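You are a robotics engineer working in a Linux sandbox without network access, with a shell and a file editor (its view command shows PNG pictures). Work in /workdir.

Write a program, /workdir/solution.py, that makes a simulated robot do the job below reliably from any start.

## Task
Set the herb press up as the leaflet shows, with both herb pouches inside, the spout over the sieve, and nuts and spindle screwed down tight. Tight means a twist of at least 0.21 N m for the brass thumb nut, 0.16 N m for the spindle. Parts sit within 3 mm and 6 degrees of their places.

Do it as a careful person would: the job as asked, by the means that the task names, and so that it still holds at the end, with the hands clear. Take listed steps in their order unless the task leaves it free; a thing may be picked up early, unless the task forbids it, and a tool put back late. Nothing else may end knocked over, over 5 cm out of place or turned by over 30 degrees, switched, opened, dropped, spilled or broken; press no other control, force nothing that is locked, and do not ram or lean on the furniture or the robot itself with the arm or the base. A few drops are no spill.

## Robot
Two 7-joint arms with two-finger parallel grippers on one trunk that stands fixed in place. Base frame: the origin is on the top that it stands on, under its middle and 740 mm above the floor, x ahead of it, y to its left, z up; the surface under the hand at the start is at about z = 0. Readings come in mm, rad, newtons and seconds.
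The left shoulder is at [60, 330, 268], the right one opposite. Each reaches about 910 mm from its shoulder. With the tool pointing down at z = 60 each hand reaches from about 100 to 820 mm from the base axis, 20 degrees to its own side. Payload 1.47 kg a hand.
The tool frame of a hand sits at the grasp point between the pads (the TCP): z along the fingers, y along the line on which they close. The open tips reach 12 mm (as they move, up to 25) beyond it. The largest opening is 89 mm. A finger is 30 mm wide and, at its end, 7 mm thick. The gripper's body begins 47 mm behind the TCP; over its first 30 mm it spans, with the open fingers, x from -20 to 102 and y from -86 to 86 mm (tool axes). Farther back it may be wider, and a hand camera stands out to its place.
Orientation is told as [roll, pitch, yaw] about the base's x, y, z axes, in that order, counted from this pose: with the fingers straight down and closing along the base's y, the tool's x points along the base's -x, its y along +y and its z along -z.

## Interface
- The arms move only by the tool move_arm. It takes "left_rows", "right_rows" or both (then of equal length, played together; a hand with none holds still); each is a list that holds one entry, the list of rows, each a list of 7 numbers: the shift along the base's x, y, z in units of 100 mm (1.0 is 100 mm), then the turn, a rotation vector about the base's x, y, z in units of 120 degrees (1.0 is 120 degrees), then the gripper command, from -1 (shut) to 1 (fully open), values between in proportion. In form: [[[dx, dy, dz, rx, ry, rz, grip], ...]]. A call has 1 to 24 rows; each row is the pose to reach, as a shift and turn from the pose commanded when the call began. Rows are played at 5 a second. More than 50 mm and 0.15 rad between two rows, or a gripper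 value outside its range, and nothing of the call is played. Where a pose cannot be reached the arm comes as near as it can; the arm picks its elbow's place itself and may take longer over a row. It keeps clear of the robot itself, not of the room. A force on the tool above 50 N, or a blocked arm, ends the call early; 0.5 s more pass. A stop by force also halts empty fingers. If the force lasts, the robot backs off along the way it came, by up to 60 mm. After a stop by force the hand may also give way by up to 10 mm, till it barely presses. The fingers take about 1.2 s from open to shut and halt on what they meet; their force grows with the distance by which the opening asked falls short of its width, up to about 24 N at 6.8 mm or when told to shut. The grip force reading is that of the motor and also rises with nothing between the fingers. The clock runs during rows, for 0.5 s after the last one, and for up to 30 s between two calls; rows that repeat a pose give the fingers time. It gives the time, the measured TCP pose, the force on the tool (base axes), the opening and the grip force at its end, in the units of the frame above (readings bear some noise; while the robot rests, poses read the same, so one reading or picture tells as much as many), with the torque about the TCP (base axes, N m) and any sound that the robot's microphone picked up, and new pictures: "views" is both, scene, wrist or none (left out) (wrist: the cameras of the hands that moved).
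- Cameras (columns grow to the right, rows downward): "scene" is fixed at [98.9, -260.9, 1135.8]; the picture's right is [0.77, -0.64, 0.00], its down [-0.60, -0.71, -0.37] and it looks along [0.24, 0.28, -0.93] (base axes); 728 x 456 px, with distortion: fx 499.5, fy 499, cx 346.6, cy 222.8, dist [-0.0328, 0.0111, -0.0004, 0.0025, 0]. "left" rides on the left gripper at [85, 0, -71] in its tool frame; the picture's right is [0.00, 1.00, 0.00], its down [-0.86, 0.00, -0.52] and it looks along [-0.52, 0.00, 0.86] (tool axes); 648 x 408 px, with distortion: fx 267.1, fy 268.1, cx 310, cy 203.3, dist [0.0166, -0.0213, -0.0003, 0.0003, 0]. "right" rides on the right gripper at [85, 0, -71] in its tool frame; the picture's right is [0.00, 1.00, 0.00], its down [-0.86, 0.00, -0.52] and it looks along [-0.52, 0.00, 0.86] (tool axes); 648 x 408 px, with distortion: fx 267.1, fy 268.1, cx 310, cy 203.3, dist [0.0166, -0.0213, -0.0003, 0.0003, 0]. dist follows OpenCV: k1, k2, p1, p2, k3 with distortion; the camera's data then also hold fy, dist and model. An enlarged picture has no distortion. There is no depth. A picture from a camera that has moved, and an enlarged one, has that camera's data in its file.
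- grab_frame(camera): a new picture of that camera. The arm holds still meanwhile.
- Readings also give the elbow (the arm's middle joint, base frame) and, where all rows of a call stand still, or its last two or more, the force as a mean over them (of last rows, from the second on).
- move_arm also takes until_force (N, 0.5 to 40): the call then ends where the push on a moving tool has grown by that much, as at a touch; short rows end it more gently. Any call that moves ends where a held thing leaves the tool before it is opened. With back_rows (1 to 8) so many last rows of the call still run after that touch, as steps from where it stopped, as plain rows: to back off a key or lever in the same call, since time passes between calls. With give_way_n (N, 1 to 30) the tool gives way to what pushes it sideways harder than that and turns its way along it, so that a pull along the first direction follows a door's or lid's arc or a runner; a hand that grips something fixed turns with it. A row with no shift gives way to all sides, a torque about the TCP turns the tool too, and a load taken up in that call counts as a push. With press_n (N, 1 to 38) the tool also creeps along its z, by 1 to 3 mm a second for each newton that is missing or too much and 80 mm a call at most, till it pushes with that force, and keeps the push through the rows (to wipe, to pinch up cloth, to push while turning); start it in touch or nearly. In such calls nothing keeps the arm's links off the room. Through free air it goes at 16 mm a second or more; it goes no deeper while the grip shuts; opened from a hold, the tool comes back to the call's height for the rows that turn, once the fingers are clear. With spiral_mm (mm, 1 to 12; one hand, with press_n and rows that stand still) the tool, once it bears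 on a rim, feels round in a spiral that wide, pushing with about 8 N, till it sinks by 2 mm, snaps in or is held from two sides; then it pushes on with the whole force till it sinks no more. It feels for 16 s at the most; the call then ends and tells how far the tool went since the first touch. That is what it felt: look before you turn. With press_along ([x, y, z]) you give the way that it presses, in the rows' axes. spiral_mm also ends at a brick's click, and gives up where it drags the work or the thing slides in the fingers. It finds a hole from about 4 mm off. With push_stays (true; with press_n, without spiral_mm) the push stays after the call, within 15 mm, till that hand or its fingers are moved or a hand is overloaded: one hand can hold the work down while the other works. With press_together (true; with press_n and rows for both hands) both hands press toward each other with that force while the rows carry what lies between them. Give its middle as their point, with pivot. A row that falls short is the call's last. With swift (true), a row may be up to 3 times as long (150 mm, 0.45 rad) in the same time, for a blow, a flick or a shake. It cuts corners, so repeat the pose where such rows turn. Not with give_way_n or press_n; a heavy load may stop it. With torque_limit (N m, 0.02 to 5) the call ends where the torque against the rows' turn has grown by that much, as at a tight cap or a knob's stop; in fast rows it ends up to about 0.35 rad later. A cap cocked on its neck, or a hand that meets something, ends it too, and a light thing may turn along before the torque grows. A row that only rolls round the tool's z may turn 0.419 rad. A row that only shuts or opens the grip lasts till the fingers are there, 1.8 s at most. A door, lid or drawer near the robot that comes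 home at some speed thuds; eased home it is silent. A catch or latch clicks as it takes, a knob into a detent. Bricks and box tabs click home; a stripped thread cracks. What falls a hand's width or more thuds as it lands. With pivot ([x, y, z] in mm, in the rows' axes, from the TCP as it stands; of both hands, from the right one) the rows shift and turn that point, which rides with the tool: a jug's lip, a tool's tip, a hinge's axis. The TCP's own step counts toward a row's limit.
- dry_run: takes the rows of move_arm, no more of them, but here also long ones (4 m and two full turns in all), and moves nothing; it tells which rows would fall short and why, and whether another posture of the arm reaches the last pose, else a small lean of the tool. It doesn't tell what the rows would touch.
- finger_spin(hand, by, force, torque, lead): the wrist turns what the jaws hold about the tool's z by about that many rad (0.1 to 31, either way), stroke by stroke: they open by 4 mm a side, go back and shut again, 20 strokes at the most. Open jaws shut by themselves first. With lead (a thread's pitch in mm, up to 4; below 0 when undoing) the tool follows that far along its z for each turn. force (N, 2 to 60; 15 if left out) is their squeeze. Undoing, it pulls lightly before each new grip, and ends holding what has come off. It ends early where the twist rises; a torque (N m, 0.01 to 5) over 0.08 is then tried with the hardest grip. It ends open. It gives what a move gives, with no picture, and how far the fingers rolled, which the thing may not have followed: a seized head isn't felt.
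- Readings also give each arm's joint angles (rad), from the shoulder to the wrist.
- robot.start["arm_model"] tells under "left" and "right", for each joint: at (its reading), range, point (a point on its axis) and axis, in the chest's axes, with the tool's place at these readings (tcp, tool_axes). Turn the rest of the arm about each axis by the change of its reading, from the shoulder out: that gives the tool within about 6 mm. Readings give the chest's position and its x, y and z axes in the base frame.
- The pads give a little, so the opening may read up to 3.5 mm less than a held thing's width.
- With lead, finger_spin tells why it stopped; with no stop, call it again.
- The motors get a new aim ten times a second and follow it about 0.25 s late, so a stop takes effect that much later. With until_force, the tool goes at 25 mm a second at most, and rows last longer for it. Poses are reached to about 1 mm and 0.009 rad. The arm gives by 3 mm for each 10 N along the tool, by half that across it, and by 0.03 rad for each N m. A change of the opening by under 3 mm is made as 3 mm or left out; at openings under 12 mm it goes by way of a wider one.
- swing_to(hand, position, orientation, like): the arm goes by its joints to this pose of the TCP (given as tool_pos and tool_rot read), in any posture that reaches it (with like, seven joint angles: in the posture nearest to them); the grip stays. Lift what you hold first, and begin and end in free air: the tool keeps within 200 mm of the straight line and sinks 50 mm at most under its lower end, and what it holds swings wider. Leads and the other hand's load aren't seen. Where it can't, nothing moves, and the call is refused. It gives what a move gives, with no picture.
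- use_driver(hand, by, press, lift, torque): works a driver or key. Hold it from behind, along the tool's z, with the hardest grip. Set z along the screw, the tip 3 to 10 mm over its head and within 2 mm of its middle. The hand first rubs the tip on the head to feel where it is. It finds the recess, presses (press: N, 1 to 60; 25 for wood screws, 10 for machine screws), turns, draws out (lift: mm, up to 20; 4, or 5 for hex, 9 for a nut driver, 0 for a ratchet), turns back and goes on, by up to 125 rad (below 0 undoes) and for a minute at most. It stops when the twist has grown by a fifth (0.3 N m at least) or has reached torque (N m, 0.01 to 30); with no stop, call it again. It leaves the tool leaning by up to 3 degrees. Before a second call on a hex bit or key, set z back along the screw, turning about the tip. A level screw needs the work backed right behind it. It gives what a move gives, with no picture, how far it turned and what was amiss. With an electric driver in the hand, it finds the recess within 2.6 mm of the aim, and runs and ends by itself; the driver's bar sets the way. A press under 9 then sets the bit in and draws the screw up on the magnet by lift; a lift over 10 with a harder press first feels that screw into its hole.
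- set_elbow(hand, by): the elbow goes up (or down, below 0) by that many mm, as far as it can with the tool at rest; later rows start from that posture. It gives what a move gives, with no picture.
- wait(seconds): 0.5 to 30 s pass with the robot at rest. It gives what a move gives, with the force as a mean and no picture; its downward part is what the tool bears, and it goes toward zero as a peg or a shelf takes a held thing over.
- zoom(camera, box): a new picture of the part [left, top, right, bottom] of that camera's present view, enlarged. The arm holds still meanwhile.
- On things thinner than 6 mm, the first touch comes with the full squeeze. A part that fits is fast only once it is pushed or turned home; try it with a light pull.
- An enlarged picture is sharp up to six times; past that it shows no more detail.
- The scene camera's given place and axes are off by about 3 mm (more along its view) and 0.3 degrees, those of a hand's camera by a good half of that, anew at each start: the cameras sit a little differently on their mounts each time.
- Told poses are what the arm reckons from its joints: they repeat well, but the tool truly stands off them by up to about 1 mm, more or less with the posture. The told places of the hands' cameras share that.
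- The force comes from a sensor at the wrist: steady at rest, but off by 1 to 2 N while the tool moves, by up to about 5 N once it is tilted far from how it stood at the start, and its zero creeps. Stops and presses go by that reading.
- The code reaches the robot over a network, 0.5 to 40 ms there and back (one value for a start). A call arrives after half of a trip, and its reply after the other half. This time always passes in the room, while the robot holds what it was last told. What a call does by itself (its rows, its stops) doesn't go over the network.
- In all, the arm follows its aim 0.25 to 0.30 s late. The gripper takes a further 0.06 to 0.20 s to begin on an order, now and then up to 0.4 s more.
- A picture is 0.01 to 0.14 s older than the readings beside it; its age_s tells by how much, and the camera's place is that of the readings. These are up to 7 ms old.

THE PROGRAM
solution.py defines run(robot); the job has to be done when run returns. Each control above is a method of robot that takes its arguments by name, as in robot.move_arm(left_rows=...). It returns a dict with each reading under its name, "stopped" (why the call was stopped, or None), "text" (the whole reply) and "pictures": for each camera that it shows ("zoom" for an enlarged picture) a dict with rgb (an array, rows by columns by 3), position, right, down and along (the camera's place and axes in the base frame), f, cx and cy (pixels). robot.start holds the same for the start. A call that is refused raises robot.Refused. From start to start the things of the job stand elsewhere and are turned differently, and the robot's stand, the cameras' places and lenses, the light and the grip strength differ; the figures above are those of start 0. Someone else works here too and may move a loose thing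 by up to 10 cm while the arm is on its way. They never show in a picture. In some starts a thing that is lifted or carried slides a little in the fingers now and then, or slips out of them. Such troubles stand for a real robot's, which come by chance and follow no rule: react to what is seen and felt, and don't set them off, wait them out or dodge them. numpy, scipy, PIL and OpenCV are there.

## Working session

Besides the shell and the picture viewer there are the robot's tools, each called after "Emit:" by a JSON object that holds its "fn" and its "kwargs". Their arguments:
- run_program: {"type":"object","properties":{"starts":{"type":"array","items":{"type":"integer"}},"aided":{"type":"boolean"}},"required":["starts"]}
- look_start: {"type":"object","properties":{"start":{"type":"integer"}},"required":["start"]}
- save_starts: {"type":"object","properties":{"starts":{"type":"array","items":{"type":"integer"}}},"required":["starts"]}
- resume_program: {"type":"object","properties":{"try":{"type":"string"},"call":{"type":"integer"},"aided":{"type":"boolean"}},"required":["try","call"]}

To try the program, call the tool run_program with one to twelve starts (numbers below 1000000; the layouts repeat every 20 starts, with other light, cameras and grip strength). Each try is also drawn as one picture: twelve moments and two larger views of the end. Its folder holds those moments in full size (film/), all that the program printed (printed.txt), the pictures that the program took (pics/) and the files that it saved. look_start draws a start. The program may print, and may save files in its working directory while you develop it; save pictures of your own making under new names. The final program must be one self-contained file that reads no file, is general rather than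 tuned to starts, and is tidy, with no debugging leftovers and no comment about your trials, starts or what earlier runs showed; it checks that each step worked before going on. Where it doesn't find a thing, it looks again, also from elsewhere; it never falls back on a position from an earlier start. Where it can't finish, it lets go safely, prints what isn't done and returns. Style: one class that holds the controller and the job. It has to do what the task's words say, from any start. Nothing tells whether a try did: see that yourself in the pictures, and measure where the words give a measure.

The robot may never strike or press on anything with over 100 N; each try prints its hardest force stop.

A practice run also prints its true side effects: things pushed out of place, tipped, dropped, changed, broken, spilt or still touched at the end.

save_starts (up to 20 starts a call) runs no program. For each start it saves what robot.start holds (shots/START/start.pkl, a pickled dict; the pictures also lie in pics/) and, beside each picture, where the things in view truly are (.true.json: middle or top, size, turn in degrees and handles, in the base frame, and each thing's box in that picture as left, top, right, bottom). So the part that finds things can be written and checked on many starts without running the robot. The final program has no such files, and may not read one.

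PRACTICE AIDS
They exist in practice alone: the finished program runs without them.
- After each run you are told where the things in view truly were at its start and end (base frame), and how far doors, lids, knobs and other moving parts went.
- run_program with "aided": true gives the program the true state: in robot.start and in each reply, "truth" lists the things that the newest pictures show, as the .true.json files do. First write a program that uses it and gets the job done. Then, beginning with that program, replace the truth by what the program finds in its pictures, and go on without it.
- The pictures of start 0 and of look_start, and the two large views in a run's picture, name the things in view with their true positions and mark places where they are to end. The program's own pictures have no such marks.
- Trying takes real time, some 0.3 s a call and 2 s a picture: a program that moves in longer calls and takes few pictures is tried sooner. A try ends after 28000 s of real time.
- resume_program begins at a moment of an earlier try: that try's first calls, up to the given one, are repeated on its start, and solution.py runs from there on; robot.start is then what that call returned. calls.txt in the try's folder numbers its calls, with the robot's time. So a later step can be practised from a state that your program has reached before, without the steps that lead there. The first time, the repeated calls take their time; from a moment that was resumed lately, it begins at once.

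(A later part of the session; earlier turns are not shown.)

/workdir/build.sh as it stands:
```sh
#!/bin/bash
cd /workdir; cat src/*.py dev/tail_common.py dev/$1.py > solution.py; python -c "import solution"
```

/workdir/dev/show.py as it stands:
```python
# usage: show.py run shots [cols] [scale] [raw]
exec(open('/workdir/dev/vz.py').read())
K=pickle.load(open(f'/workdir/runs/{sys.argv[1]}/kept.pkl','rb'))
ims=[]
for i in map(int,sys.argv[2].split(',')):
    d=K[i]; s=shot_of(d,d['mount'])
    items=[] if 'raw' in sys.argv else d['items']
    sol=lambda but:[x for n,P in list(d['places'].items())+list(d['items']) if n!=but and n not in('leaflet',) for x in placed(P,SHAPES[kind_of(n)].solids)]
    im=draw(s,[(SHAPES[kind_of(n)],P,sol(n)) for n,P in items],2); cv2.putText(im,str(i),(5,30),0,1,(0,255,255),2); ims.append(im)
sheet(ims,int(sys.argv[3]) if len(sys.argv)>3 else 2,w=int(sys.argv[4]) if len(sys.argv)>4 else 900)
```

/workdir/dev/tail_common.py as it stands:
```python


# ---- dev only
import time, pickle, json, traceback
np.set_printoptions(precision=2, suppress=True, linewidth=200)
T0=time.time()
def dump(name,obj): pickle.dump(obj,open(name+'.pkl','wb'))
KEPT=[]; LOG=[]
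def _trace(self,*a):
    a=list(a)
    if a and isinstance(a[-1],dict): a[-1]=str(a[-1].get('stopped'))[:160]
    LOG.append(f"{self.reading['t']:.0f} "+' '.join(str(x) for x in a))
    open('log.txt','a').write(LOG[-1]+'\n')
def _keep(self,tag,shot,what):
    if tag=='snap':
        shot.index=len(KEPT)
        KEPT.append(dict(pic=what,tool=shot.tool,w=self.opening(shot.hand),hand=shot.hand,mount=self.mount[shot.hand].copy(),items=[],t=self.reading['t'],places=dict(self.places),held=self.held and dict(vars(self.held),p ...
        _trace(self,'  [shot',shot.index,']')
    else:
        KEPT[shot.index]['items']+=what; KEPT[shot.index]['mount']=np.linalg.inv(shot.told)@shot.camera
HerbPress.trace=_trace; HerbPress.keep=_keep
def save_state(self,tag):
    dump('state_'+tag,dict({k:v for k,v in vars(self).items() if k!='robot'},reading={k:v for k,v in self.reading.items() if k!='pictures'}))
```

```bash
cd /workdir && ./build.sh t_job && (time python dev/t_plan.py 0 1 2 3 4 5 6 7 8 9 > /tmp/p1.txt & python dev/t_plan.py 10 11 12 13 14 15 16 17 18 19 > /tmp/p2.txt; wait); cat /tmp/p1.txt /tmp/p2.txt
```

```text
0 3 bea r37/13 sie r52/18 pan r41/5 dis l51/11 sle r44/19 pou l51/28 pou r38/33 plu l24/36 cro r49/48 nut r27/16 nut r31/16 STAND NONE spi r48/63
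1 4 bea r58/13 sie l43/18 pan l43/5 dis l44/11 sle l77/19 pou l36/28 pou l57/28 plu l15/31 cro l24/48 nut r25/16 nut r38/16 STAND NONE spi r47/64
2 3 bea r47/13 sie r28/18 pan r30/5 dis NONE sle l59/19 pou r47/28 pou r54/28 plu l51/31 cro l44/48 nut r27/16 nut r40/16 STAND NONE spi r52/64
3 3 bea r61/13 sie l58/18 pan NONE dis l51/11 sle l38/19 pou l36/28 pou l31/28 plu NONE cro l49/48 nut r45/16 nut l33/16 STAND r4/31 spi l49/64
4 3 bea l38/13 sie l44/18 pan r38/5 dis l51/11 sle l37/19 pou r33/28 pou r33/33 plu r25/36 cro r49/48 nut r23/16 nut r32/16 STAND l32/31 spi r45/63
5 3 bea r34/13 sie r58/18 pan r11/5 dis l51/11 sle l45/19 pou r57/28 pou r7/33 plu l63/36 cro l21/48 nut r27/16 nut r37/16 STAND r29/24 spi r49/63
6 4 bea r37/13 sie r48/18 pan r54/5 dis r22/11 sle r37/19 pou l56/28 pou l54/33 plu l63/31 cro l49/48 nut r26/16 nut r45/16 STAND l26/37 spi r49/63
7 3 bea l44/13 sie r44/18 pan l53/5 dis r26/11 sle r46/19 pou l57/33 pou l57/33 plu NONE cro l30/48 nut r27/16 nut r42/16 STAND l35/32 spi r48/63
8 3 bea l36/13 sie r22/18 pan r55/5 dis r42/11 sle r87/19 pou r38/33 pou r41/28 plu l19/31 cro r49/48 nut r26/16 nut r38/16 STAND l22/37 spi r47/63
9 4 bea l6/13 sie l56/18 pan l25/5 dis r37/11 sle l51/19 pou l20/33 pou l48/33 plu NONE cro l21/48 nut r27/16 nut l48/16 STAND r3/20 spi r48/64
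10 3 bea r45/13 sie NONE pan r50/5 dis NONE sle r33/19 pou l46/28 pou l19/28 plu l42/31 cro NONE nut r23/16 nut r34/16 STAND l6/29 spi r39/63
11 3 bea l50/13 sie NONE pan r55/5 dis r51/11 sle r15/19 pou r14/33 pou l39/33 plu NONE cro l27/48 nut r18/16 nut r29/16 STAND r11/31 spi r37/64
12 3 bea l11/13 sie r58/18 pan l36/5 dis r47/11 sle l33/19 pou l44/33 pou l57/33 plu l44/36 cro l49/48 nut r27/16 nut r13/16 spi r58/63
13 4 bea r36/13 sie r30/18 pan r55/5 dis NONE sle l64/19 pou l36/33 pou l57/28 plu r60/31 cro l32/48 nut r27/16 nut r41/16 STAND l42/31 spi r46/63
14 3 bea r30/13 sie r25/18 pan r55/5 dis l42/11 sle r43/19 pou r57/33 pou l51/28 plu l54/31 cro r23/48 nut r27/16 nut r78/16 STAND r15/31 spi r103/63
15 3 bea r35/13 sie l24/18 pan r55/5 dis r35/11 sle l35/19 pou r57/28 pou r41/28 plu l31/36 cro NONE nut r12/16 nut r47/16 STAND NONE spi r59/64
16 3 bea l41/13 sie r44/18 pan l55/5 dis l40/11 sle l72/19 pou l44/28 pou l46/28 plu l46/36 cro r20/48 nut r27/16 nut r41/16 STAND r35/36 spi r49/64
17 3 bea l24/13 sie NONE pan r55/5 dis l34/11 sle l66/19 pou l24/28 pou l20/33 plu NONE cro r41/48 nut r27/16 nut r43/16 STAND r2/24 spi r53/64
18 3 bea r41/13 sie r58/18 pan l51/5 dis NONE sle l38/19 pou l40/33 pou l28/33 plu r38/36 cro l39/48 nut r14/16 nut r22/16 STAND r12/30 spi r34/63
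19 3 bea l40/13 sie r31/18 pan r16/5 dis l22/11 sle l47/19 pou l57/33 pouch 2 ? plu l5/36 cro r8/48 nut r27/16 nut r41/16 STAND r19/20 spi r52/64
real	0m35.452s
user	0m33.950s
sys	0m1.016s
```

Emit:
{"fn": "run_program", "kwargs": {"starts": [4,6,12,14], "aided": true}}

```text
start 4: the program ran to its end; ended at 117 s after 56 calls; force stops 0; side effects: none; picture: runs/010_start4/film.png
truly, at the start (base frame, mm): white beaker middle [513.0, 263.0, 18.0], turned -100.0 degrees; red sieve middle [425.0, 308.0, 11.0], turned -168.0 degrees; drip pan middle [378.0, 213.0, 12.0], turned -88.0 degrees; drain disc middle [506.0, 160.0, 5.0], turned -51.0 degrees; perforated sleeve middle [648.0, 80.0, 31.0], turned -28.0 degrees; herb pouch middle [176.0, -2.0, 10.0], turned -17.0 degrees; herb pouch middle [179.0, 209.0, 10.0], turned 81.0 degrees; white plunger middle [410.0, -277.0, 18.0], turned 74.0 degrees; green crossbar middle [332.0, -394.0, 8.0], turned -158.0 degrees; brass thumb nut middle [486.0, -245.0, 38.0], turned 90.0 degrees; brass thumb nut middle [486.0, -295.0, 38.0], turned 90.0 degrees; spindle middle [143.0, -238.0, 23.0], turned 94.0 degrees; press frame middle [369.0, -60.0, 95.0], turned -90.0 degrees; press leaflet middle [633.0, -316.0, 133.0], turned -88.0 degrees
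truly, at the end (base frame, mm): white beaker middle [513.0, 263.0, 18.0], turned -100.0 degrees; red sieve middle [425.0, 308.0, 11.0], turned -168.0 degrees; drip pan middle [378.0, 213.0, 12.0], turned -88.0 degrees; drain disc middle [506.0, 160.0, 5.0], turned -51.0 degrees; perforated sleeve middle [648.0, 80.0, 31.0], turned -28.0 degrees; herb pouch middle [176.0, -2.0, 10.0], turned -17.0 degrees; herb pouch middle [179.0, 209.0, 10.0], turned 81.0 degrees; white plunger middle [410.0, -277.0, 18.0], turned 74.0 degrees; green crossbar middle [332.0, -394.0, 8.0], turned -158.0 degrees; brass thumb nut middle [486.0, -245.0, 38.0], turned 90.0 degrees; brass thumb nut middle [486.0, -295.0, 38.0], turned 90.0 degrees; spindle middle [143.0, -238.0, 23.0], turned 94.0 degrees; press frame middle [369.0, -60.0, 95.0], turned -90.0 degrees; press leaflet middle [633.0, -316.0, 133.0], turned -88.0 degrees
^
  File "solution.py", line 1190, in transfer
    self.take(plan)
    ~~~~~~~~~^^^^^^
  File "solution.py", line 1126, in take
    grip = self.resight(plan)
  File "solution.py", line 1116, in resight
    raise RuntimeError("it is no longer where it was")
RuntimeError: it is no longer where it was

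real 301.80451583862305

start 6: the program ran to its end; ended at 167 s after 104 calls; force stops 1, the hardest at 50 N; side effects: none; picture: runs/010_start6/film.png
truly, at the start (base frame, mm): white beaker middle [346.0, 281.0, 18.0], turned -79.0 degrees; red sieve middle [208.0, 30.0, 11.0], turned -28.0 degrees; drip pan middle [335.0, 126.0, 12.0], turned 101.0 degrees; drain disc middle [114.0, 172.0, 5.0], turned 49.0 degrees; perforated sleeve middle [346.0, -221.0, 31.0], turned 95.0 degrees; herb pouch middle [422.0, 289.0, 10.0], turned -87.0 degrees; herb pouch middle [510.0, 159.0, 10.0], turned 177.0 degrees; white plunger middle [192.0, -119.0, 18.0], turned 156.0 degrees; green crossbar middle [304.0, -319.0, 8.0], turned -172.0 degrees; brass thumb nut middle [486.0, -245.0, 38.0], turned 90.0 degrees; brass thumb nut middle [485.0, -295.0, 38.0], turned 97.0 degrees; spindle middle [503.0, -8.0, 23.0], turned 162.0 degrees; press frame middle [369.0, -60.0, 95.0], turned -90.0 degrees; press leaflet middle [637.0, -353.0, 133.0], turned -91.0 degrees
truly, at the end (base frame, mm): white beaker middle [317.0, -59.0, 33.0], turned 102.0 degrees; red sieve middle [317.0, -58.0, 52.0], turned -8.0 degrees; drip pan middle [380.0, -59.0, 78.0], turned -88.0 degrees; drain disc middle [114.0, 172.0, 5.0], turned 49.0 degrees; perforated sleeve middle [346.0, -221.0, 31.0], turned 95.0 degrees; herb pouch middle [422.0, 289.0, 10.0], turned -87.0 degrees; herb pouch middle [510.0, 159.0, 10.0], turned 177.0 degrees; white plunger middle [192.0, -119.0, 18.0], turned 156.0 degrees; green crossbar middle [304.0, -319.0, 8.0], turned -172.0 degrees; brass thumb nut middle [486.0, -245.0, 38.0], turned 90.0 degrees; brass thumb nut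 middle [485.0, -295.0, 38.0], turned 97.0 degrees; spindle middle [503.0, -8.0, 23.0], turned 162.0 degrees; press frame middle [369.0, -59.0, 95.0], turned -90.0 degrees
olist(), like=joints.tolist())["stopped"]
                        ^^^^^^^^^^^^^^^^^^^^^^^^^^^^^^^^^^^^^^^^^^^^^^^^^^
  File "solution.py", line 730, in call
    raise RuntimeError(f"{name} was refused: {refusal}") from refusal
RuntimeError: swing_to was refused: it found no way there; nothing moved

real 420.2334077358246

start 12: the program ran to its end; ended at 514 s after 122 calls; force stops 0; side effects: none; picture: runs/010_start12/film.png
truly, at the start (base frame, mm): white beaker middle [674.0, 48.0, 18.0], turned 86.0 degrees; red sieve middle [272.0, 204.0, 11.0], turned -32.0 degrees; drip pan middle [395.0, 99.0, 12.0], turned -83.0 degrees; drain disc middle [123.0, 148.0, 5.0], turned 127.0 degrees; perforated sleeve middle [524.0, 27.0, 31.0], turned 142.0 degrees; herb pouch middle [353.0, 275.0, 10.0], turned -149.0 degrees; herb pouch middle [612.0, 245.0, 10.0], turned 29.0 degrees; white plunger middle [284.0, -223.0, 18.0], turned -113.0 degrees; green crossbar middle [350.0, -317.0, 8.0], turned 17.0 degrees; brass thumb nut middle [486.0, -245.0, 38.0], turned 90.0 degrees; brass thumb nut middle [486.0, -295.0, 38.0], turned 90.0 degrees; spindle middle [486.0, -350.0, 48.0], turned 90.0 degrees; press frame middle [369.0, -60.0, 95.0], turned -90.0 degrees; press leaflet middle [648.0, -320.0, 133.0], turned -91.0 degrees
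truly, at the end (base frame, mm): white beaker middle [674.0, 48.0, 18.0], turned 86.0 degrees; red sieve middle [272.0, 204.0, 11.0], turned -32.0 degrees; drip pan middle [395.0, 99.0, 12.0], turned -83.0 degrees; drain disc middle [123.0, 148.0, 5.0], turned 127.0 degrees; perforated sleeve middle [560.0, 24.0, 31.0], turned 160.0 degrees; herb pouch middle [353.0, 275.0, 10.0], turned -149.0 degrees; herb pouch middle [612.0, 245.0, 10.0], turned 29.0 degrees; white plunger middle [284.0, -223.0, 18.0], turned -113.0 degrees; green crossbar middle [397.0, -61.0, 173.0], turned -90.0 degrees; brass thumb nut middle [396.0, -128.0, 189.0], turned 60.0 degrees; brass thumb nut middle [396.0, 8.0, 189.0], turned 6.0 degrees; spindle middle [490.0, 35.0, 44.0], turned -106.0 degrees; press frame middle [369.0, -60.0, 95.0], turned -90.0 degrees; press leaflet middle [648.0, -320.0, 133.0], turned -91.0 degrees
real 1475.4790649414062

start 14: the program ran to its end; ended at 239 s after 150 calls; force stops 0; side effects: none; picture: runs/010_start14/film.png
truly, at the start (base frame, mm): white beaker middle [255.0, 230.0, 18.0], turned -109.0 degrees; red sieve middle [164.0, -18.0, 11.0], turned 168.0 degrees; drip pan middle [362.0, 171.0, 12.0], turned -10.0 degrees; drain disc middle [486.0, 253.0, 5.0], turned 63.0 degrees; perforated sleeve middle [583.0, -34.0, 31.0], turned -24.0 degrees; herb pouch middle [563.0, 127.0, 10.0], turned -142.0 degrees; herb pouch middle [515.0, 342.0, 10.0], turned -99.0 degrees; white plunger middle [285.0, -255.0, 18.0], turned -1.0 degrees; green crossbar middle [400.0, -320.0, 8.0], turned 100.0 degrees; brass thumb nut middle [486.0, -245.0, 38.0], turned 90.0 degrees; brass thumb nut middle [486.0, -295.0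, 38.0], turned 90.0 degrees; spindle middle [483.0, -500.0, 23.0], turned -105.0 degrees; press frame middle [369.0, -60.0, 95.0], turned -90.0 degrees
truly, at the end (base frame, mm): white beaker middle [317.0, -60.0, 33.0], turned 110.0 degrees; red sieve middle [317.0, -60.0, 52.0], turned 128.0 degrees; drip pan middle [571.0, -35.0, 74.0], turned -72.0 degrees; drain disc middle [586.0, -29.0, 71.0], turned 41.0 degrees; perforated sleeve middle [585.0, -31.0, 31.0], turned -24.0 degrees; herb pouch middle [563.0, 127.0, 10.0], turned -142.0 degrees; herb pouch middle [515.0, 342.0, 10.0], turned -99.0 degrees; white plunger middle [285.0, -255.0, 18.0], turned -1.0 degrees; green crossbar middle [400.0, -320.0, 8.0], turned 100.0 degrees; brass thumb nut middle [486.0, -245.0, 38.0], turned 90.0 degrees; brass thumb nut middle [486.0, -295.0, 38.0], turned 90.0 degrees; spindle middle [483.0, -500.0, 23.0], turned -105.0 degrees; press frame middle [369.0, -60.0, 95.0], turned -90.0 degrees; press leaflet middle [643.0, -325.0, 133.0], turned -89.0 degrees; stepped side middle [351.0, -689.0, 76.0], turned 0.0 degrees; stepped side middle [421.0, -689.0, 76.0], turned 0.0 degrees
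^
  File "solution.py", line 1190, in transfer
    self.take(plan)
    ~~~~~~~~~^^^^^^
  File "solution.py", line 1126, in take
    grip = self.resight(plan)
  File "solution.py", line 1116, in resight
    raise RuntimeError("it is no longer where it was")
RuntimeError: it is no longer where it was

real 595.0058481693268
```

```bash
cd /workdir && for s in 4 6 14; do echo == $s; grep -v '\[shot' runs/010_start$s/log.txt | cut -c1-200; head -5 runs/010_start$s/printed.txt | cut -c1-200; done
```

```text
== 4
2 found frame [396.97 -62.01  -0.34] 0.82
8 found leaflet [ 537.36 -320.81   -0.15] 0.92
8 found block [ 486.53 -351.77   -0.15] 0.84
19 calibrated left [396.52 -61.25  -0.01] [0.01 0.02 0.16] [0.62 0.63 0.63]
19 mount [-0.79 -1.05 -1.78] [-0.15 -0.01  0.  ]
33 calibrated right [395.99 -60.22   0.04] [-0.06 -0.07  0.06] [0.85 0.78 0.86]
33 mount [ 0.1  -1.64 -1.44] [-0.04  0.06  0.07]
33 found block [ 485.4  -350.58   -0.01] 0.84
33 found crossbar [ 332.17 -394.02   -0.07] 0.9
33 found beaker [511.85 261.63  -0.08] 0.88
33 found pouch 1 [182.13 209.     0.03] 0.87
33 found pouch 2 [176.39  -3.12   0.03] 0.85
33 found plunger [ 409.08 -277.98    0.01] 0.82
33 found nut 1 [ 486.03 -295.9    29.97] 0.81
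33 found sieve [428.29 309.12   0.02] 0.8
33 found nut 2 [ 492.12 -250.79   29.97] 0.79
33 found disc [504.07 158.35  -0.08] 0.78
33 found pan [396.7  212.36   0.35] 0.72
33 found spindle [ 101.14 -241.75   20.02] 0.7
74 found plunger [ 409.74 -278.1     0.02] 0.92
74 found crossbar [ 332.17 -394.02   -0.07] 0.9
74 found beaker [511.85 261.64  -0.08] 0.87
74 found pouch 1 [182.13 208.99   0.03] 0.87
74 found pouch 2 [176.17  -3.28   0.02] 0.85
74 found disc [511.51 156.95  -0.04] 0.84
74 found sieve [428.45 307.49   0.01] 0.83
74 found nut 1 [ 486.29 -296.04   29.99] 0.82
74 found nut 2 [ 486.35 -245.92   30.  ] 0.81
74 found pan [396.76 212.01   0.2 ] 0.74
74 found spindle [  99.85 -241.59   24.38] 0.71
74 STEP beaker
74 take beaker left 34 13 [0.15 0.11 0.   2.25 0.   0.79 2.59] [ 0.99  0.21  0.    2.24  0.    0.69 -2.15]
110    seen [515.64 261.46  -0.07] [ 3.78 -0.18  0.01] 0.0 0.48
110 ERROR it is no longer where it was
114 found beaker [515.25 261.67   0.14] 0.75
114 take beaker left 38 13 [0.15 0.12 0.   2.23 0.   0.79 2.24] [ 0.99  0.21  0.    2.24  0.    0.69 -2.15]
117    seen [513.95 261.76   0.14] [-1.3   0.09  0.  ] 0.0 0.44
117 ERROR it is no longer where it was
^
  File "solution.py", line 1190, in transfer
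    self.take(plan)
    ~~~~~~~~~^^^^^^
  File "solution.py", line 1126, in take
== 6
2 found frame [393.65 -60.12   0.02] 0.8
8 found leaflet [ 538.28 -351.02   -0.  ] 0.88
8 found block [ 483.83 -350.11    0.01] 0.83
19 calibrated left [395.2  -59.99   0.01] [-0.08 -0.02  0.07] [0.83 0.79 0.79]
19 mount [-1.18 -1.24  0.49] [-0.02  0.07  0.03]
32 calibrated right [395.64 -60.18  -0.01] [-0.    0.02  0.17] [0.81 0.76 0.83]
32 mount [-0.33  0.26  1.1 ] [-0.07  0.08  0.1 ]
32 found block [ 484.82 -350.18   -0.  ] 0.83
32 found sleeve [ 345.17 -221.94    0.08] 0.92
32 found beaker [344.41 281.39   0.03] 0.9
32 found pouch 1 [420.83 287.99  -0.  ] 0.86
32 found plunger [ 190.95 -119.8     0.02] 0.85
32 found pouch 2 [507.92 157.58   0.07] 0.82
32 found nut 1 [ 484.4  -294.16   29.98] 0.79
32 found nut 2 [ 484.9  -243.2    29.97] 0.77
32 found disc [113.72 171.19  -0.09] 0.76
32 found spindle [489.96 -50.69  18.09] 0.76
32 found pan [318.09 124.16   0.07] 0.72
32 found crossbar [ 302.57 -316.1    -0.11] 0.71
32 found sieve [205.92  29.45  -0.01] 0.67
32 STEP beaker
32 take beaker left 41 13 [ 0.17 -0.47  0.    2.82 -0.    0.79  0.17] [ 0.99  0.21  0.    2.24 -0.    0.69 -2.15]
66    seen [345.45 281.16  -0.21] [ 1.04 -0.23 -0.24] 0.0 0.85
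72    seen [345.27 281.21  -0.56] [-0.18  0.04 -0.35] 0.001 0.81
74    grip 43.2 22.3 [0.  0.  0.1] [-0.24 -0.07 -0.03]
75    lifted 43.2 [ 0.  -0.1 -0.1]
83    load [0.82 0.17 0.11] [ 0.02 -0.08 -0.  ] 0.81
83    frame [0.1  0.52 0.34] [-0.    0.01 -0.09] 0.76
85   call move_arm stopped in row 10 (left hand): the force on the tool changed by as much as was asked; the commanded pose now lies on the row's line, as far along as the tool go
88    down [ 0.46 -0.5  -0.22] [0.  0.  0.8] 43.2
90    frame [ 0.02  0.17 -0.15] [-0.01  0.03  0.1 ] 0.76
90    seated beaker [-0.35 -0.29  0.69] [-0.01  0.07  0.  ] 0.85
90 STEP sieve
90 take sieve left 30 18 [ 1.12 -0.27  0.    2.68 -0.    0.73 -2.37] [ 0.99  0.16  0.    2.22 -0.    0.76 -2.15]
94    seen [206.39  30.46  -0.33] [ 0.47  1.01 -0.31] 0.001 0.81
99    seen [206.44  29.98  -0.72] [ 0.04 -0.48 -0.39] 0.002 0.73
101    grip 46.4 22.8 [-0.2  0.2  0.4] [0.28 0.35 0.35]
102    lifted 46.4 [-0.3 -0.1 -0.2]
105    load [-0.97  0.3  -0.16] [-0.33 -0.19  0.  ] 0.75
105    frame [-0.26  0.1   0.18] [-0.    0.01 -0.02] 0.76
105    beaker [-79.42  -0.28  14.55] 0.72
111    down [ 0.27 -0.   -1.24] [0.1 0.1 2.2] 46.4
114    frame [-0.04 -0.03 -0.28] [-0.    0.02  0.03] 0.73
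114    seated sieve [-1.08  0.09 -0.07] [0.03 0.5  0.  ] 0.73
114 STEP pan
114 take pan right 55 5 [ 1.12  0.23  0.    2.1  -0.    0.81 -0.62] [ 0.62  0.12  0.    2.21 -0.    0.82  2.19]
126    seen [319.43 122.6   -0.35] [ 1.33 -1.56 -0.42] 0.0 0.65
131    seen [319.52 122.64  -0.43] [ 0.09  0.04 -0.08] 0.001 0.6
132    grip 5.5 21.8 [ 0.2 -0.3  0.3] [-0.07 -0.48  0.22]
134    lifted 5.5 [ 0.2  0.2 -1.2]
142    load [-0.17 -2.19 -0.11] [0.34 0.03 0.22] 0.52
142    frame [-0.21 -0.59 -0.43] [0.05 0.02 0.18] 0.76
145   call move_arm stopped in row 9 (right hand): the force on the tool changed by as much as was asked; the commanded pose now lies on the row's line, as far along as the tool go
147    down [0.51 0.38 1.87] [-0.2 -0.3  0.5] 5.5
150    frame [ 0.4   0.03 -0.02] [ 0.05  0.04 -0.15] 0.74
150    seated pan [ 0.23 -0.38  1.13] [ 0.08  0.11 -0.1 ] 0.55
150 STEP disc
150 take disc right 16 11 [ 1.46  0.27  0.    2.07 -0.    0.8   2.16] [ 0.68  0.02  0.    2.34 -0.    0.78  1.72]
152   call swing_to stopped (right hand): the force on the tool passed its limit at 50 N (the readings are from after the stop); the commanded pose is now the measured one
154 ERROR the right arm was stopped on its way
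164 found disc [114.64 171.1   -0.13] 0.75
164 take disc right 18 11 [ 1.46  0.27  0.    2.07 -0.    0.8   2.16] [ 0.68  0.02  0.    2.34 -0.    0.78  1.72]
167 ERROR swing_to was refused: it found no way there; nothing moved
olist(), like=joints.tolist())["stopped"]
                        ^^^^^^^^^^^^^^^^^^^^^^^^^^^^^^^^^^^^^^^^^^^^^^^^^^
  File "solution.py", line 730, in call
    raise RuntimeError(f"{name} was refused: {refusal}") from refusal
RuntimeError: swing_to was refused: it found no way there; nothing moved
== 14
2 found frame [396.6  -58.87   0.33] 0.85
14 found leaflet [ 547.47 -325.73    0.22] 0.94
14 found block [ 486.68 -349.05    0.16] 0.85
26 calibrated left [397.43 -60.3    0.08] [-0.03 -0.17 -0.04] [0.87 0.83 0.83]
26 mount [ 0.27 -0.08 -0.73] [0.1  0.03 0.02]
37 calibrated right [396.75 -59.93   0.08] [-0.02 -0.17  0.11] [0.87 0.82 0.87]
37 mount [-0.91 -0.72  0.56] [-0.05  0.01  0.01]
37 found block [ 486.16 -349.7    -0.03] 0.85
37 found beaker [256.03 229.34   0.03] 0.97
37 found plunger [ 286.   -255.43   -0.04] 0.93
37 found crossbar [ 400.36 -319.77   -0.09] 0.88
37 found pouch 1 [515.75 340.6    0.01] 0.85
37 found pouch 2 [561.73 126.18   0.05] 0.85
37 found disc [485.14 252.25  -0.11] 0.85
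37 found spindle [ 527.53 -507.98   25.55] 0.84
37 found nut 1 [ 486.53 -295.02   29.98] 0.83
37 found nut 2 [ 485.87 -245.22   29.98] 0.82
37 found sieve [164.28 -17.9    0.  ] 0.77
37 found pan [364.74 185.62   0.07] 0.73
37 found sleeve [582.74 -33.59   0.1 ] 0.65
37 STEP beaker
37 take beaker right 50 13 [1.23 0.52 0.   1.65 0.   0.97 1.93] [ 0.81 -0.06  0.    2.58  0.    0.62 -2.33]
70    seen [255.26 229.68  -0.25] [-0.76  0.34 -0.28] 0.0 0.9
75    seen [255.03 229.78  -0.47] [-0.24  0.1  -0.22] 0.001 0.8
76    grip 43.2 27.3 [-0.1  0.   0.5] [-0.25  0.33  0.51]
78    lifted 43.2 [-0.1  0.   0.1]
87    load [-0.83  0.35  0.02] [ 0.13 -0.27  0.  ] 0.85
87    frame [ 0.07 -0.04  0.79] [ 0.    0.   -0.15] 0.82
90   call move_arm stopped in row 10 (right hand): the force on the tool changed by as much as was asked; the commanded pose now lies on the row's line, as far along as the tool g
92    down [ 0.27  0.19 -0.98] [-0.1 -0.1  0.3] 43.2
95    frame [0.02 0.37 0.35] [0.01 0.   0.09] 0.83
95    seated beaker [-0.2  -0.21  0.02] [-0.1  -0.01 -0.  ] 0.9
95 STEP sieve
95 take sieve right 28 18 [ 1.25 -0.29  0.    2.7   0.    0.73 -2.59] [ 0.81 -0.12  0.    2.56  0.    0.71 -2.33]
99    seen [164.34 -17.77  -0.05] [ 0.06  0.14 -0.05] 0.0 0.87
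104    seen [164.31 -17.46  -0.24] [-0.03  0.31 -0.19] 0.0 0.79
105    grip 46.4 27.1 [ 0.  -0.1  0.6] [ 0.87 -0.14 -0.43]
107    lifted 46.4 [-0.2  0.  -0.1]
110    load [0.07 0.4  0.18] [ 0.05 -0.02  0.  ] 0.76
110    frame [ 0.15 -0.15  0.65] [-0.    0.01 -0.06] 0.79
110    beaker [-79.64  -0.15  14.47] 0.71
112   call move_arm stopped in row 14 (right hand): the force on the tool changed by as much as was asked; the commanded pose now lies on the row's line, as far along as the tool g
116    down [ 0.28  0.11 -1.37] [-0.2  0.   0.6] 46.4
119    frame [-0.66 -0.06  0.63] [-0.02  0.01  0.16] 0.81
119    seated sieve [-0.11 -0.2  -0.47] [-0.09  0.17  0.  ] 0.8
119 STEP pan
119 take pan right 55 5 [ 1.06  0.69  0.    1.38 -0.    1.06 -1.88] [ 0.62  0.12  0.    2.2   0.    0.82 -0.96]
128    seen [364.36 186.62  -0.15] [-0.38  1.   -0.23] 0.0 0.67
132    seen [364.67 186.53  -0.25] [ 0.31 -0.09 -0.09] 0.0 0.64
134    grip 5.6 26.9 [0.2 0.3 0.1] [ 0.06 -0.33  0.03]
136    lifted 5.6 [-0.2  0.1 -1.3]
143    load [-0.34  2.27  0.2 ] [-0.03  0.05 -1.05] 0.62
143    frame [-0.28 -0.39  0.15] [0.02 0.   0.09] 0.78
146   call move_arm stopped in row 11 (right hand): the force on the tool changed by as much as was asked; the commanded pose now lies on the row's line, as far along as the tool g
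148    down [0.74 0.07 0.92] [-0.5 -0.4  0.5] 5.6
151    frame [ 0.05 -0.14  0.06] [-0.01  0.05 -0.1 ] 0.79
151    seated pan [-0.7  -0.68  0.93] [-0.03  0.09 -0.14] 0.7
151 STEP disc
151 take disc left 29 11 [0.18 0.06 0.   2.35 0.   0.73 2.27] [ 0.44  0.3   0.45  2.01 -0.17  0.87  2.03]
160    seen [486.97 252.43  -0.34] [ 1.84  0.17 -0.23] 0.0 0.81
161   call move_arm stopped in row 5 (left hand): the force on the tool changed by as much as was asked; the commanded pose now lies on the row's line, as far along as the tool got
165 ERROR the fingers met something on the way down
170 found disc [548.84 255.04  -0.18] 0.84
170 take disc left 51 11 [ 0.15  0.24  0.    2.11 -0.    0.79  1.9 ] [ 0.86  0.27  0.    2.01 -0.    0.86  1.91]
172    seen [548.88 254.78  -0.39] [ 0.04 -0.26 -0.21] 0.0 0.83
177    seen [548.59 254.66  -0.64] [-0.29 -0.12 -0.25] 0.001 0.77
179    grip 48.4 27.6 [0.5 0.2 0.4] [ 0.12 -0.07  0.12]
180    lifted 48.4 [ 0.1  0.1 -0.2]
188    load [-0.58 -0.27  0.14] [ 0.03 -0.01 -0.  ] 0.65
188    frame [0.6  0.11 0.2 ] [-0.01 -0.01 -0.11] 0.81
188    pan [ 0.59  0.54 64.74] 0.72
190   call move_arm stopped in row 8 (left hand): the force on the tool changed by as much as was asked; the commanded pose now lies on the row's line, as far along as the tool got
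192    down [-0.21 -0.14  1.02] [0.2 0.1 0.4] 48.4
195    frame [-0.04 -0.27 -0.3 ] [-0.02  0.03 -0.06] 0.72
195    seated disc [-1.72  3.59 -0.16] [-0.02 -0.07 -0.  ] 0.1
195 STEP sleeve
195 take sleeve left 32 19 [ 0.61  0.65  0.    1.38 -0.    1.11  2.  ] [ 0.86  0.22  0.    1.97 -0.    0.95  1.91]
198    seen [584.47 -33.49   0.11] [1.73 0.11 0.01] 0.001 0.37
198 ERROR it is no longer where it was
216 found plunger [ 285.77 -255.87   -0.07] 0.92
216 found crossbar [ 400.4 -320.    -0.1] 0.89
216 found pouch 1 [561.76 126.16   0.02] 0.87
216 found pouch 2 [515.83 340.45   0.02] 0.85
216 found nut 1 [ 486.54 -295.15   29.99] 0.83
216 found spindle [ 527.75 -508.19   24.86] 0.81
216 found nut 2 [ 485.78 -245.5    29.97] 0.8
216 found sleeve [ 285.81 -255.38   -0.01] 0.64
216 take sleeve left 27 19 [ 1.2   0.62  0.    1.44 -0.    1.09 -1.94] [ 0.86  0.22  0.    1.97 -0.    0.95 -1.24]
239    seen [ 289.44 -256.6     0.01] [ 3.63 -1.21  0.03] 0.0 0.09
239 ERROR it is no longer where it was
^
  File "solution.py", line 1190, in transfer
    self.take(plan)
    ~~~~~~~~~^^^^^^
  File "solution.py", line 1126, in take
```

```bash
cd /workdir && s=12; grep -v '\[shot' runs/010_start$s/log.txt | cut -c1-420 | tail -n +18
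```

```text
32 found spindle [ 479.71 -346.07    4.09] 0.75
32 found pan [410.21 101.42  -0.22] 0.75
32 found sleeve [523.87  26.42   0.11] 0.71
32 STEP crossbar
32 take crossbar right 31 48 [ 0.05 -0.43  0.    2.83 -0.    0.73 -0.25] [ 0.62 -0.02  0.    2.02 -0.    1.14  2.19]
64    seen [ 350.03 -316.09   -0.3 ] [ 0.74  0.03 -0.2 ] 0.0 0.88
69    seen [ 350.27 -316.23   -0.28] [ 0.24 -0.14  0.02] 0.001 0.85
71    grip 28.1 22.2 [ 0.1  0.2 -0.7] [-0.42 -0.1  -0.18]
72    lifted 28.1 [ 0.6  0.4 -2. ]
79    load [-1.26 -0.29 -0.07] [0.07 0.28 0.07] 0.84
79    frame [ 0.47 -0.31  0.35] [-0.01  0.04 -0.  ] 0.85
82   call move_arm stopped in row 23 (right hand): the force on the tool changed by as much as was asked; the commanded pose now lies on the row's line, as far along as the tool g
87    down [-0.19  0.02 -0.56] [ 0.3  0.6 -2.3] 28.1
90    frame [-0.3   0.05  0.12] [-0.02 -0.01  0.08] 0.85
90    seated crossbar [ 0.46 -0.62 -0.67] [-0.37 -0.03 -0.17] 0.83
90 STEP nut 1
90 take nut 1 right 22 16 [ 0.2   0.06  0.    2.35 -0.    0.74  1.59] [ 0.54 -0.27  0.    2.27 -0.    1.13  2.29]
96    seen [ 486.24 -244.74   29.96] [ 1.65  0.58 -0.02] 0.0 0.66
99    seen [ 486.42 -245.11   29.89] [ 0.18 -0.38 -0.06] 0.0 0.66
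101    grip 29.6 22.3 [ 0.1  0.  -0.1] [-0.34 -0.07  0.24]
102    lifted 29.6 [ 0.5  0.5 -1.2]
107    load [-0.85 -0.15  0.17] [-0.11  0.2  -0.  ] 0.66
107    frame [-0.03  0.22 -0.16] [ 0.04 -0.01  0.05] 0.84
110   call move_arm stopped in row 7 (right hand): the force on the tool changed by as much as was asked; the commanded pose now lies on the row's line, as far along as the tool go
112    down [-0.15  0.27  3.59] [ 0.6  0.2 -0.7] 29.2
112 screw [ 395.9 -127.8  218.1] [ 0.52 -0.25  0.02  2.33  0.01  1.05  2.28] ["right joints allow a turn about the tool's z of: [0.873, -6.109]", 'chest position: [-0.1, 0.1, 267.9]', 'chest axes: [[1.0, 0.0, 0.0], [0.0, 1.0, 0.0], [0.0, 0.0, 1.0]]', "stopped in row 7 (right hand): the force on the tool changed by as much as was asked; the commanded pose now lies on the row's line, as far along as the tool got"]
161    spin 215.5 44.5 t: 160.9
left_tool_pos: [384.6, 263.7, 420.0]
left_tool_rot: [0.0, -0.003, -1.253]
left_ft_force: [0.3, 0.0, 0.0]
left_mean force: [0.35, 0.04, 0.11]
left_moment: [-0.01, 0.05, 0.0]
left_grip_width: 88.9
left_finger_force: 0.0
left_joint angles: [0.204, -0.443, -0.003, 1.913, 0.002, 1.67, 2.091]
left_elbow: [-17.0, 346.0, 555.2]
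right_tool_pos: [395.7, -127.7, 215.5]
right_tool_rot: [-0.01, -0.005 ['fingers rolled: 12.497', 'strokes: 5']
211    spin 212.1 44.5 t: 211.3
left_tool_pos: [384.6, 263.7, 420.0]
left_tool_rot: [0.0, -0.003, -1.253]
left_ft_force: [0.2, -0.1, -0.1]
left_mean force: [0.23, -0.16, -0.07]
left_moment: [0.0, 0.03, 0.0]
left_grip_width: 88.9
left_finger_force: 0.1
left_joint angles: [0.204, -0.443, -0.003, 1.913, 0.002, 1.67, 2.091]
left_elbow: [-17.0, 346.0, 555.2]
right_tool_pos: [395.8, -127.3, 212.1]
right_tool_rot: [-0.01, -0.0 ['fingers rolled: 12.497', 'strokes: 5']
262    spin 209.2 44.5 t: 261.7
left_tool_pos: [384.6, 263.7, 420.0]
left_tool_rot: [0.0, -0.003, -1.253]
left_ft_force: [0.4, 0.1, 0.2]
left_mean force: [0.34, -0.03, 0.1]
left_moment: [-0.02, 0.06, 0.0]
left_grip_width: 88.9
left_finger_force: 0.1
left_joint angles: [0.204, -0.443, -0.003, 1.913, 0.002, 1.67, 2.089]
left_elbow: [-17.0, 346.0, 555.2]
right_tool_pos: [395.6, -127.8, 209.2]
right_tool_rot: [-0.021, 0.002 ['fingers rolled: 12.497', 'strokes: 5']
262   call finger_spin the twist at the wrist rose to the torque asked for
274    spin 209.1 44.5 t: 274.3
left_tool_pos: [384.6, 263.7, 420.0]
left_tool_rot: [0.0, -0.003, -1.253]
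left_ft_force: [0.2, 0.0, 0.1]
left_mean force: [0.28, 0.0, 0.05]
left_moment: [-0.02, 0.03, -0.01]
left_grip_width: 88.9
left_finger_force: 0.0
left_joint angles: [0.204, -0.443, -0.003, 1.913, 0.002, 1.67, 2.089]
left_elbow: [-17.0, 346.0, 555.2]
right_tool_pos: [395.8, -127.9, 209.1]
right_tool_rot: [-0.013, -0.0 ['fingers rolled: 0.192', 'strokes: 2', 'stopped: the twist at the wrist rose to the torque asked for']
277    frame [0.08 0.45 0.1 ] [ 0.04 -0.04  0.04] 0.84
277    seated nut 1 [ 0.   -0.26 -0.59] [-0.03  0.13 -0.  ] 0.54
277 STEP nut 2
277 take nut 2 right 11 16 [ 0.08  0.04  0.    2.37 -0.    0.73 -1.31] [ 0.79  0.02  0.    1.98 -0.    1.15  0.79]
284    seen [ 486.56 -294.67   29.94] [ 1.47  0.48 -0.05] 0.0 0.67
288    seen [ 486.67 -294.38   29.92] [ 0.11  0.29 -0.02] 0.0 0.57
289    grip 29.2 21.7 [ 0.1  0.2 -0.3] [ 0.24 -0.03  0.56]
290    lifted 29.2 [ 0.5  0.3 -1.2]
298    load [-1.14 -0.23  0.18] [ 0.06  1.38 -0.01] 0.82
298    frame [-0.24 -0.21  0.08] [ 0.01  0.02 -0.16] 0.8
300   call move_arm stopped in row 7 (right hand): the force on the tool changed by as much as was asked; the commanded pose now lies on the row's line, as far along as the tool go
302    down [ 0.04 -0.35  3.09] [0.7 0.2 0.1] 29.2
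302 screw [398.    8.2 218.1] [ 0.24  0.07  0.55  2.   -0.02  1.11  0.8 ] ["right joints allow a turn about the tool's z of: [2.269, -3.84]", 'chest position: [-0.1, 0.1, 267.9]', 'chest axes: [[1.0, 0.0, 0.0], [0.0, 1.0, 0.0], [0.0, 0.0, 1.0]]', "stopped in row 7 (right hand): the force on the tool changed by as much as was asked; the commanded pose now lies on the row's line, as far along as the tool got"]
304    turn 0 217.8 [-3.4 -5.9  4.1] [-0.16, 0.22, 0.04] None None
305    turn 1 217.7 [-6.9 -8.1  4.7] [-0.12, 0.18, 0.03] None None
355    spin 215.2 44.5 t: 354.9
left_tool_pos: [384.6, 263.7, 420.0]
left_tool_rot: [0.0, -0.003, -1.253]
left_ft_force: [0.1, -0.3, 0.1]
left_mean force: [0.23, -0.1, 0.05]
left_moment: [0.03, 0.01, 0.0]
left_grip_width: 88.9
left_finger_force: 0.1
left_joint angles: [0.202, -0.443, -0.002, 1.913, 0.002, 1.67, 2.089]
left_elbow: [-17.0, 346.0, 555.0]
right_tool_pos: [395.9, 7.8, 215.2]
right_tool_rot: [-0.014, -0.023,  ['fingers rolled: 12.497', 'strokes: 5']
407    spin 212.0 44.5 t: 406.9
left_tool_pos: [384.6, 263.7, 420.0]
left_tool_rot: [0.0, -0.003, -1.253]
left_ft_force: [-0.2, -0.3, 0.0]
left_mean force: [0.04, -0.1, -0.01]
left_moment: [0.03, -0.03, 0.0]
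left_grip_width: 88.9
left_finger_force: 0.1
left_joint angles: [0.201, -0.443, -0.002, 1.913, 0.002, 1.67, 2.089]
left_elbow: [-17.0, 346.0, 555.0]
right_tool_pos: [395.5, 7.9, 212.0]
right_tool_rot: [-0.012, -0.02 ['fingers rolled: 12.497', 'strokes: 5']
407   call finger_spin the twist at the wrist rose to the torque asked for
464    spin 207.7 44.5 t: 463.8
left_tool_pos: [384.6, 263.7, 420.0]
left_tool_rot: [0.0, -0.003, -1.253]
left_ft_force: [0.3, -0.4, -0.1]
left_mean force: [0.13, -0.45, -0.12]
left_moment: [0.05, 0.04, 0.0]
left_grip_width: 88.9
left_finger_force: 0.0
left_joint angles: [0.201, -0.443, 0.0, 1.913, 0.002, 1.67, 2.089]
left_elbow: [-17.0, 346.0, 555.0]
right_tool_pos: [396.0, 7.5, 207.7]
right_tool_rot: [-0.007, 0.026, - ['fingers rolled: 10.961', 'strokes: 6', 'stopped: the twist at the wrist rose to the torque asked for']
466    frame [-0.34 -0.17 -0.14] [0.02 0.01 0.  ] 0.84
466    seated nut 2 [-0.06  0.04 -0.54] [ 0.32 -0.03  0.  ] 0.6
466 STEP spindle
466 take spindle right 30 63 [-0.06 -0.04  0.    2.25  0.04  0.99  0.41] [ 0.68 -0.16  0.    2.01 -0.    1.29  0.33]
469    seen [ 481.23 -345.89    4.06] [ 1.52  0.18 -0.03] 0.071 0.68
474    seen [ 480.4  -345.19    4.04] [-0.83  0.7  -0.02] 0.072 0.58
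476    grip 44.9 21.6 [ 0.5  0.1 -0.3] [-0.35 -0.21  0.69]
478    lifted 45.2 [ 0.4 -0.6 -1.1]
484    load [-1.28 -0.47  0.05] [ 0.15 -0.15  0.37] 0.51
484    frame [ 0.71  0.25 -0.19] [ 0.01 -0.02 -0.02] 0.81
484    crossbar [  0.38  -1.12 164.97] 0.78
487   call move_arm stopped in row 6 (right hand): the force on the tool changed by as much as was asked; the commanded pose now lies on the row's line, as far along as the tool go
489    down [ 0.42 -0.01  6.08] [0.2 0.  0.1] 44.9
489 screw [399.1 -60.  275.4] [ 0.64 -0.15  0.03  2.06  0.01  1.22  0.32] ["right joints allow a turn about the tool's z of: [2.793, -3.316]", 'chest position: [-0.1, 0.1, 267.9]', 'chest axes: [[1.0, 0.0, 0.0], [0.0, 1.0, 0.0], [0.0, 0.0, 1.0]]', "stopped in row 6 (right hand): the force on the tool changed by as much as was asked; the commanded pose now lies on the row's line, as far along as the tool got"]
490    turn 0 275.4 [ 0.3 -0.1  2.4] [0.02, 0.05, 0.01] None None
492    turn 1 275.3 [1.2 1.3 3.5] [0.23, -0.03, 0.01] None None
493    turn 2 275.2 [1.2 0.5 2.9] [0.01, -0.13, 0.02] None None
493   call finger_spin the grip shut on nothing
511    spin 272.1 0.0 t: 510.9
left_tool_pos: [384.5, 263.8, 419.9]
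left_tool_rot: [0.0, -0.003, -1.253]
left_ft_force: [0.2, -0.5, -0.2]
left_mean force: [0.05, -0.41, -0.32]
left_moment: [0.07, 0.04, 0.01]
left_grip_width: 88.9
left_finger_force: 0.1
left_joint angles: [0.199, -0.443, 0.0, 1.915, 0.003, 1.67, 2.089]
left_elbow: [-17.2, 346.1, 554.9]
right_tool_pos: [399.8, -60.3, 272.1]
right_tool_rot: [-0.008, -0.00 ['heard: thud', 'fingers rolled: 0.0', 'strokes: 0', 'stopped: the grip shut on nothing']
514    frame [-0.2  -0.22 -0.34] [ 0.04 -0.06 -0.05] 0.83
514    seated spindle [-3.52  1.07 -0.  ] [ 0.03  0.06 -0.76] 0.29
```

```bash
cd /workdir && grep -n 'shot' runs/010_start4/log.txt | tail -8 | tr '\n' ' '; cat dev/vz.py; python dev/show.py 010_start4 8,9,22,24 2 800
```

```text
37:65   [shot 17 ] 38:73   [shot 18 ] 39:73   [shot 19 ] 40:74   [shot 20 ] 41:74   [shot 21 ] 55:110   [shot 22 ] 58:114   [shot 23 ] 61:117   [shot 24 ] import sys,time,pickle,glob
sys.path.insert(0,'/workdir/dev')
for f in sorted(glob.glob('/workdir/src/[01]*.py')): exec(open(f).read())
np.set_printoptions(precision=2,suppress=True,linewidth=170)
from data import *
def shot_of(d,mount=np.eye(4)):
    s=make_shot(d['pic'],mount); s.screens=placed(d['tool'],hand_solids(d.get('w',89))[:-2]); s.rgb=d['pic']['rgb']; return s
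def draw(s,items,k=1,crop=None):
    im=cv2.resize(s.rgb[:,:,::-1],None,fx=k,fy=k,interpolation=cv2.INTER_CUBIC); U=[]
    for j,(shape,place,*scr) in enumerate(items):
        e,_=visible_edges(s,shape,place,*scr); u=project(s,apply(place,e[0])); U.append(u)
        for p in u: cv2.circle(im,tuple(np.round(((p+.5)*k-.5)*16).astype(int)),10,[(255,0,255),(255,255,0),(0,255,255),(0,0,255)][j%4],-1,cv2.LINE_AA,4)
    if crop and len(np.vstack(U)):
        U=np.vstack(U)*k; c=(U.max(0)+U.min(0))/2; r=max(np.ptp(U,axis=0)/[1.58,1])*.6
        M=np.array([[1,0,-c[0]+r*1.58],[0,1,-c[1]+r]],float); im=cv2.warpAffine(im,M,(int(r*3.16),int(r*2)))
    return im
def sheet(ims,cols,out='/workdir/dev/a.png',w=640):
    ims=[cv2.resize(i,(w,int(w*.633)),interpolation=cv2.INTER_AREA) for i in ims]
    while len(ims)%cols: ims.append(ims[0]*0)
    cv2.imwrite(out,np.vstack([np.hstack(ims[i:i+cols]) for i in range(0,len(ims),cols)]))
def rest_of(t):
    k=t['kind']; c=t['c']
    if k=='spindle':
        if t['tilt']<20: return pose(np.eye(3),[c[0],c[1],4])
        return None
    if k=='crossbar': return pose(yawed(t['yaw']+np.pi/2),[c[0],c[1],0])
    if k=='leaflet': return pose(yawed(t['yaw']+np.pi/2),[c[0]-96,c[1],0])
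    return pose(yawed(t['yaw']),[c[0],c[1],30 if k=='nut' else 0])
```

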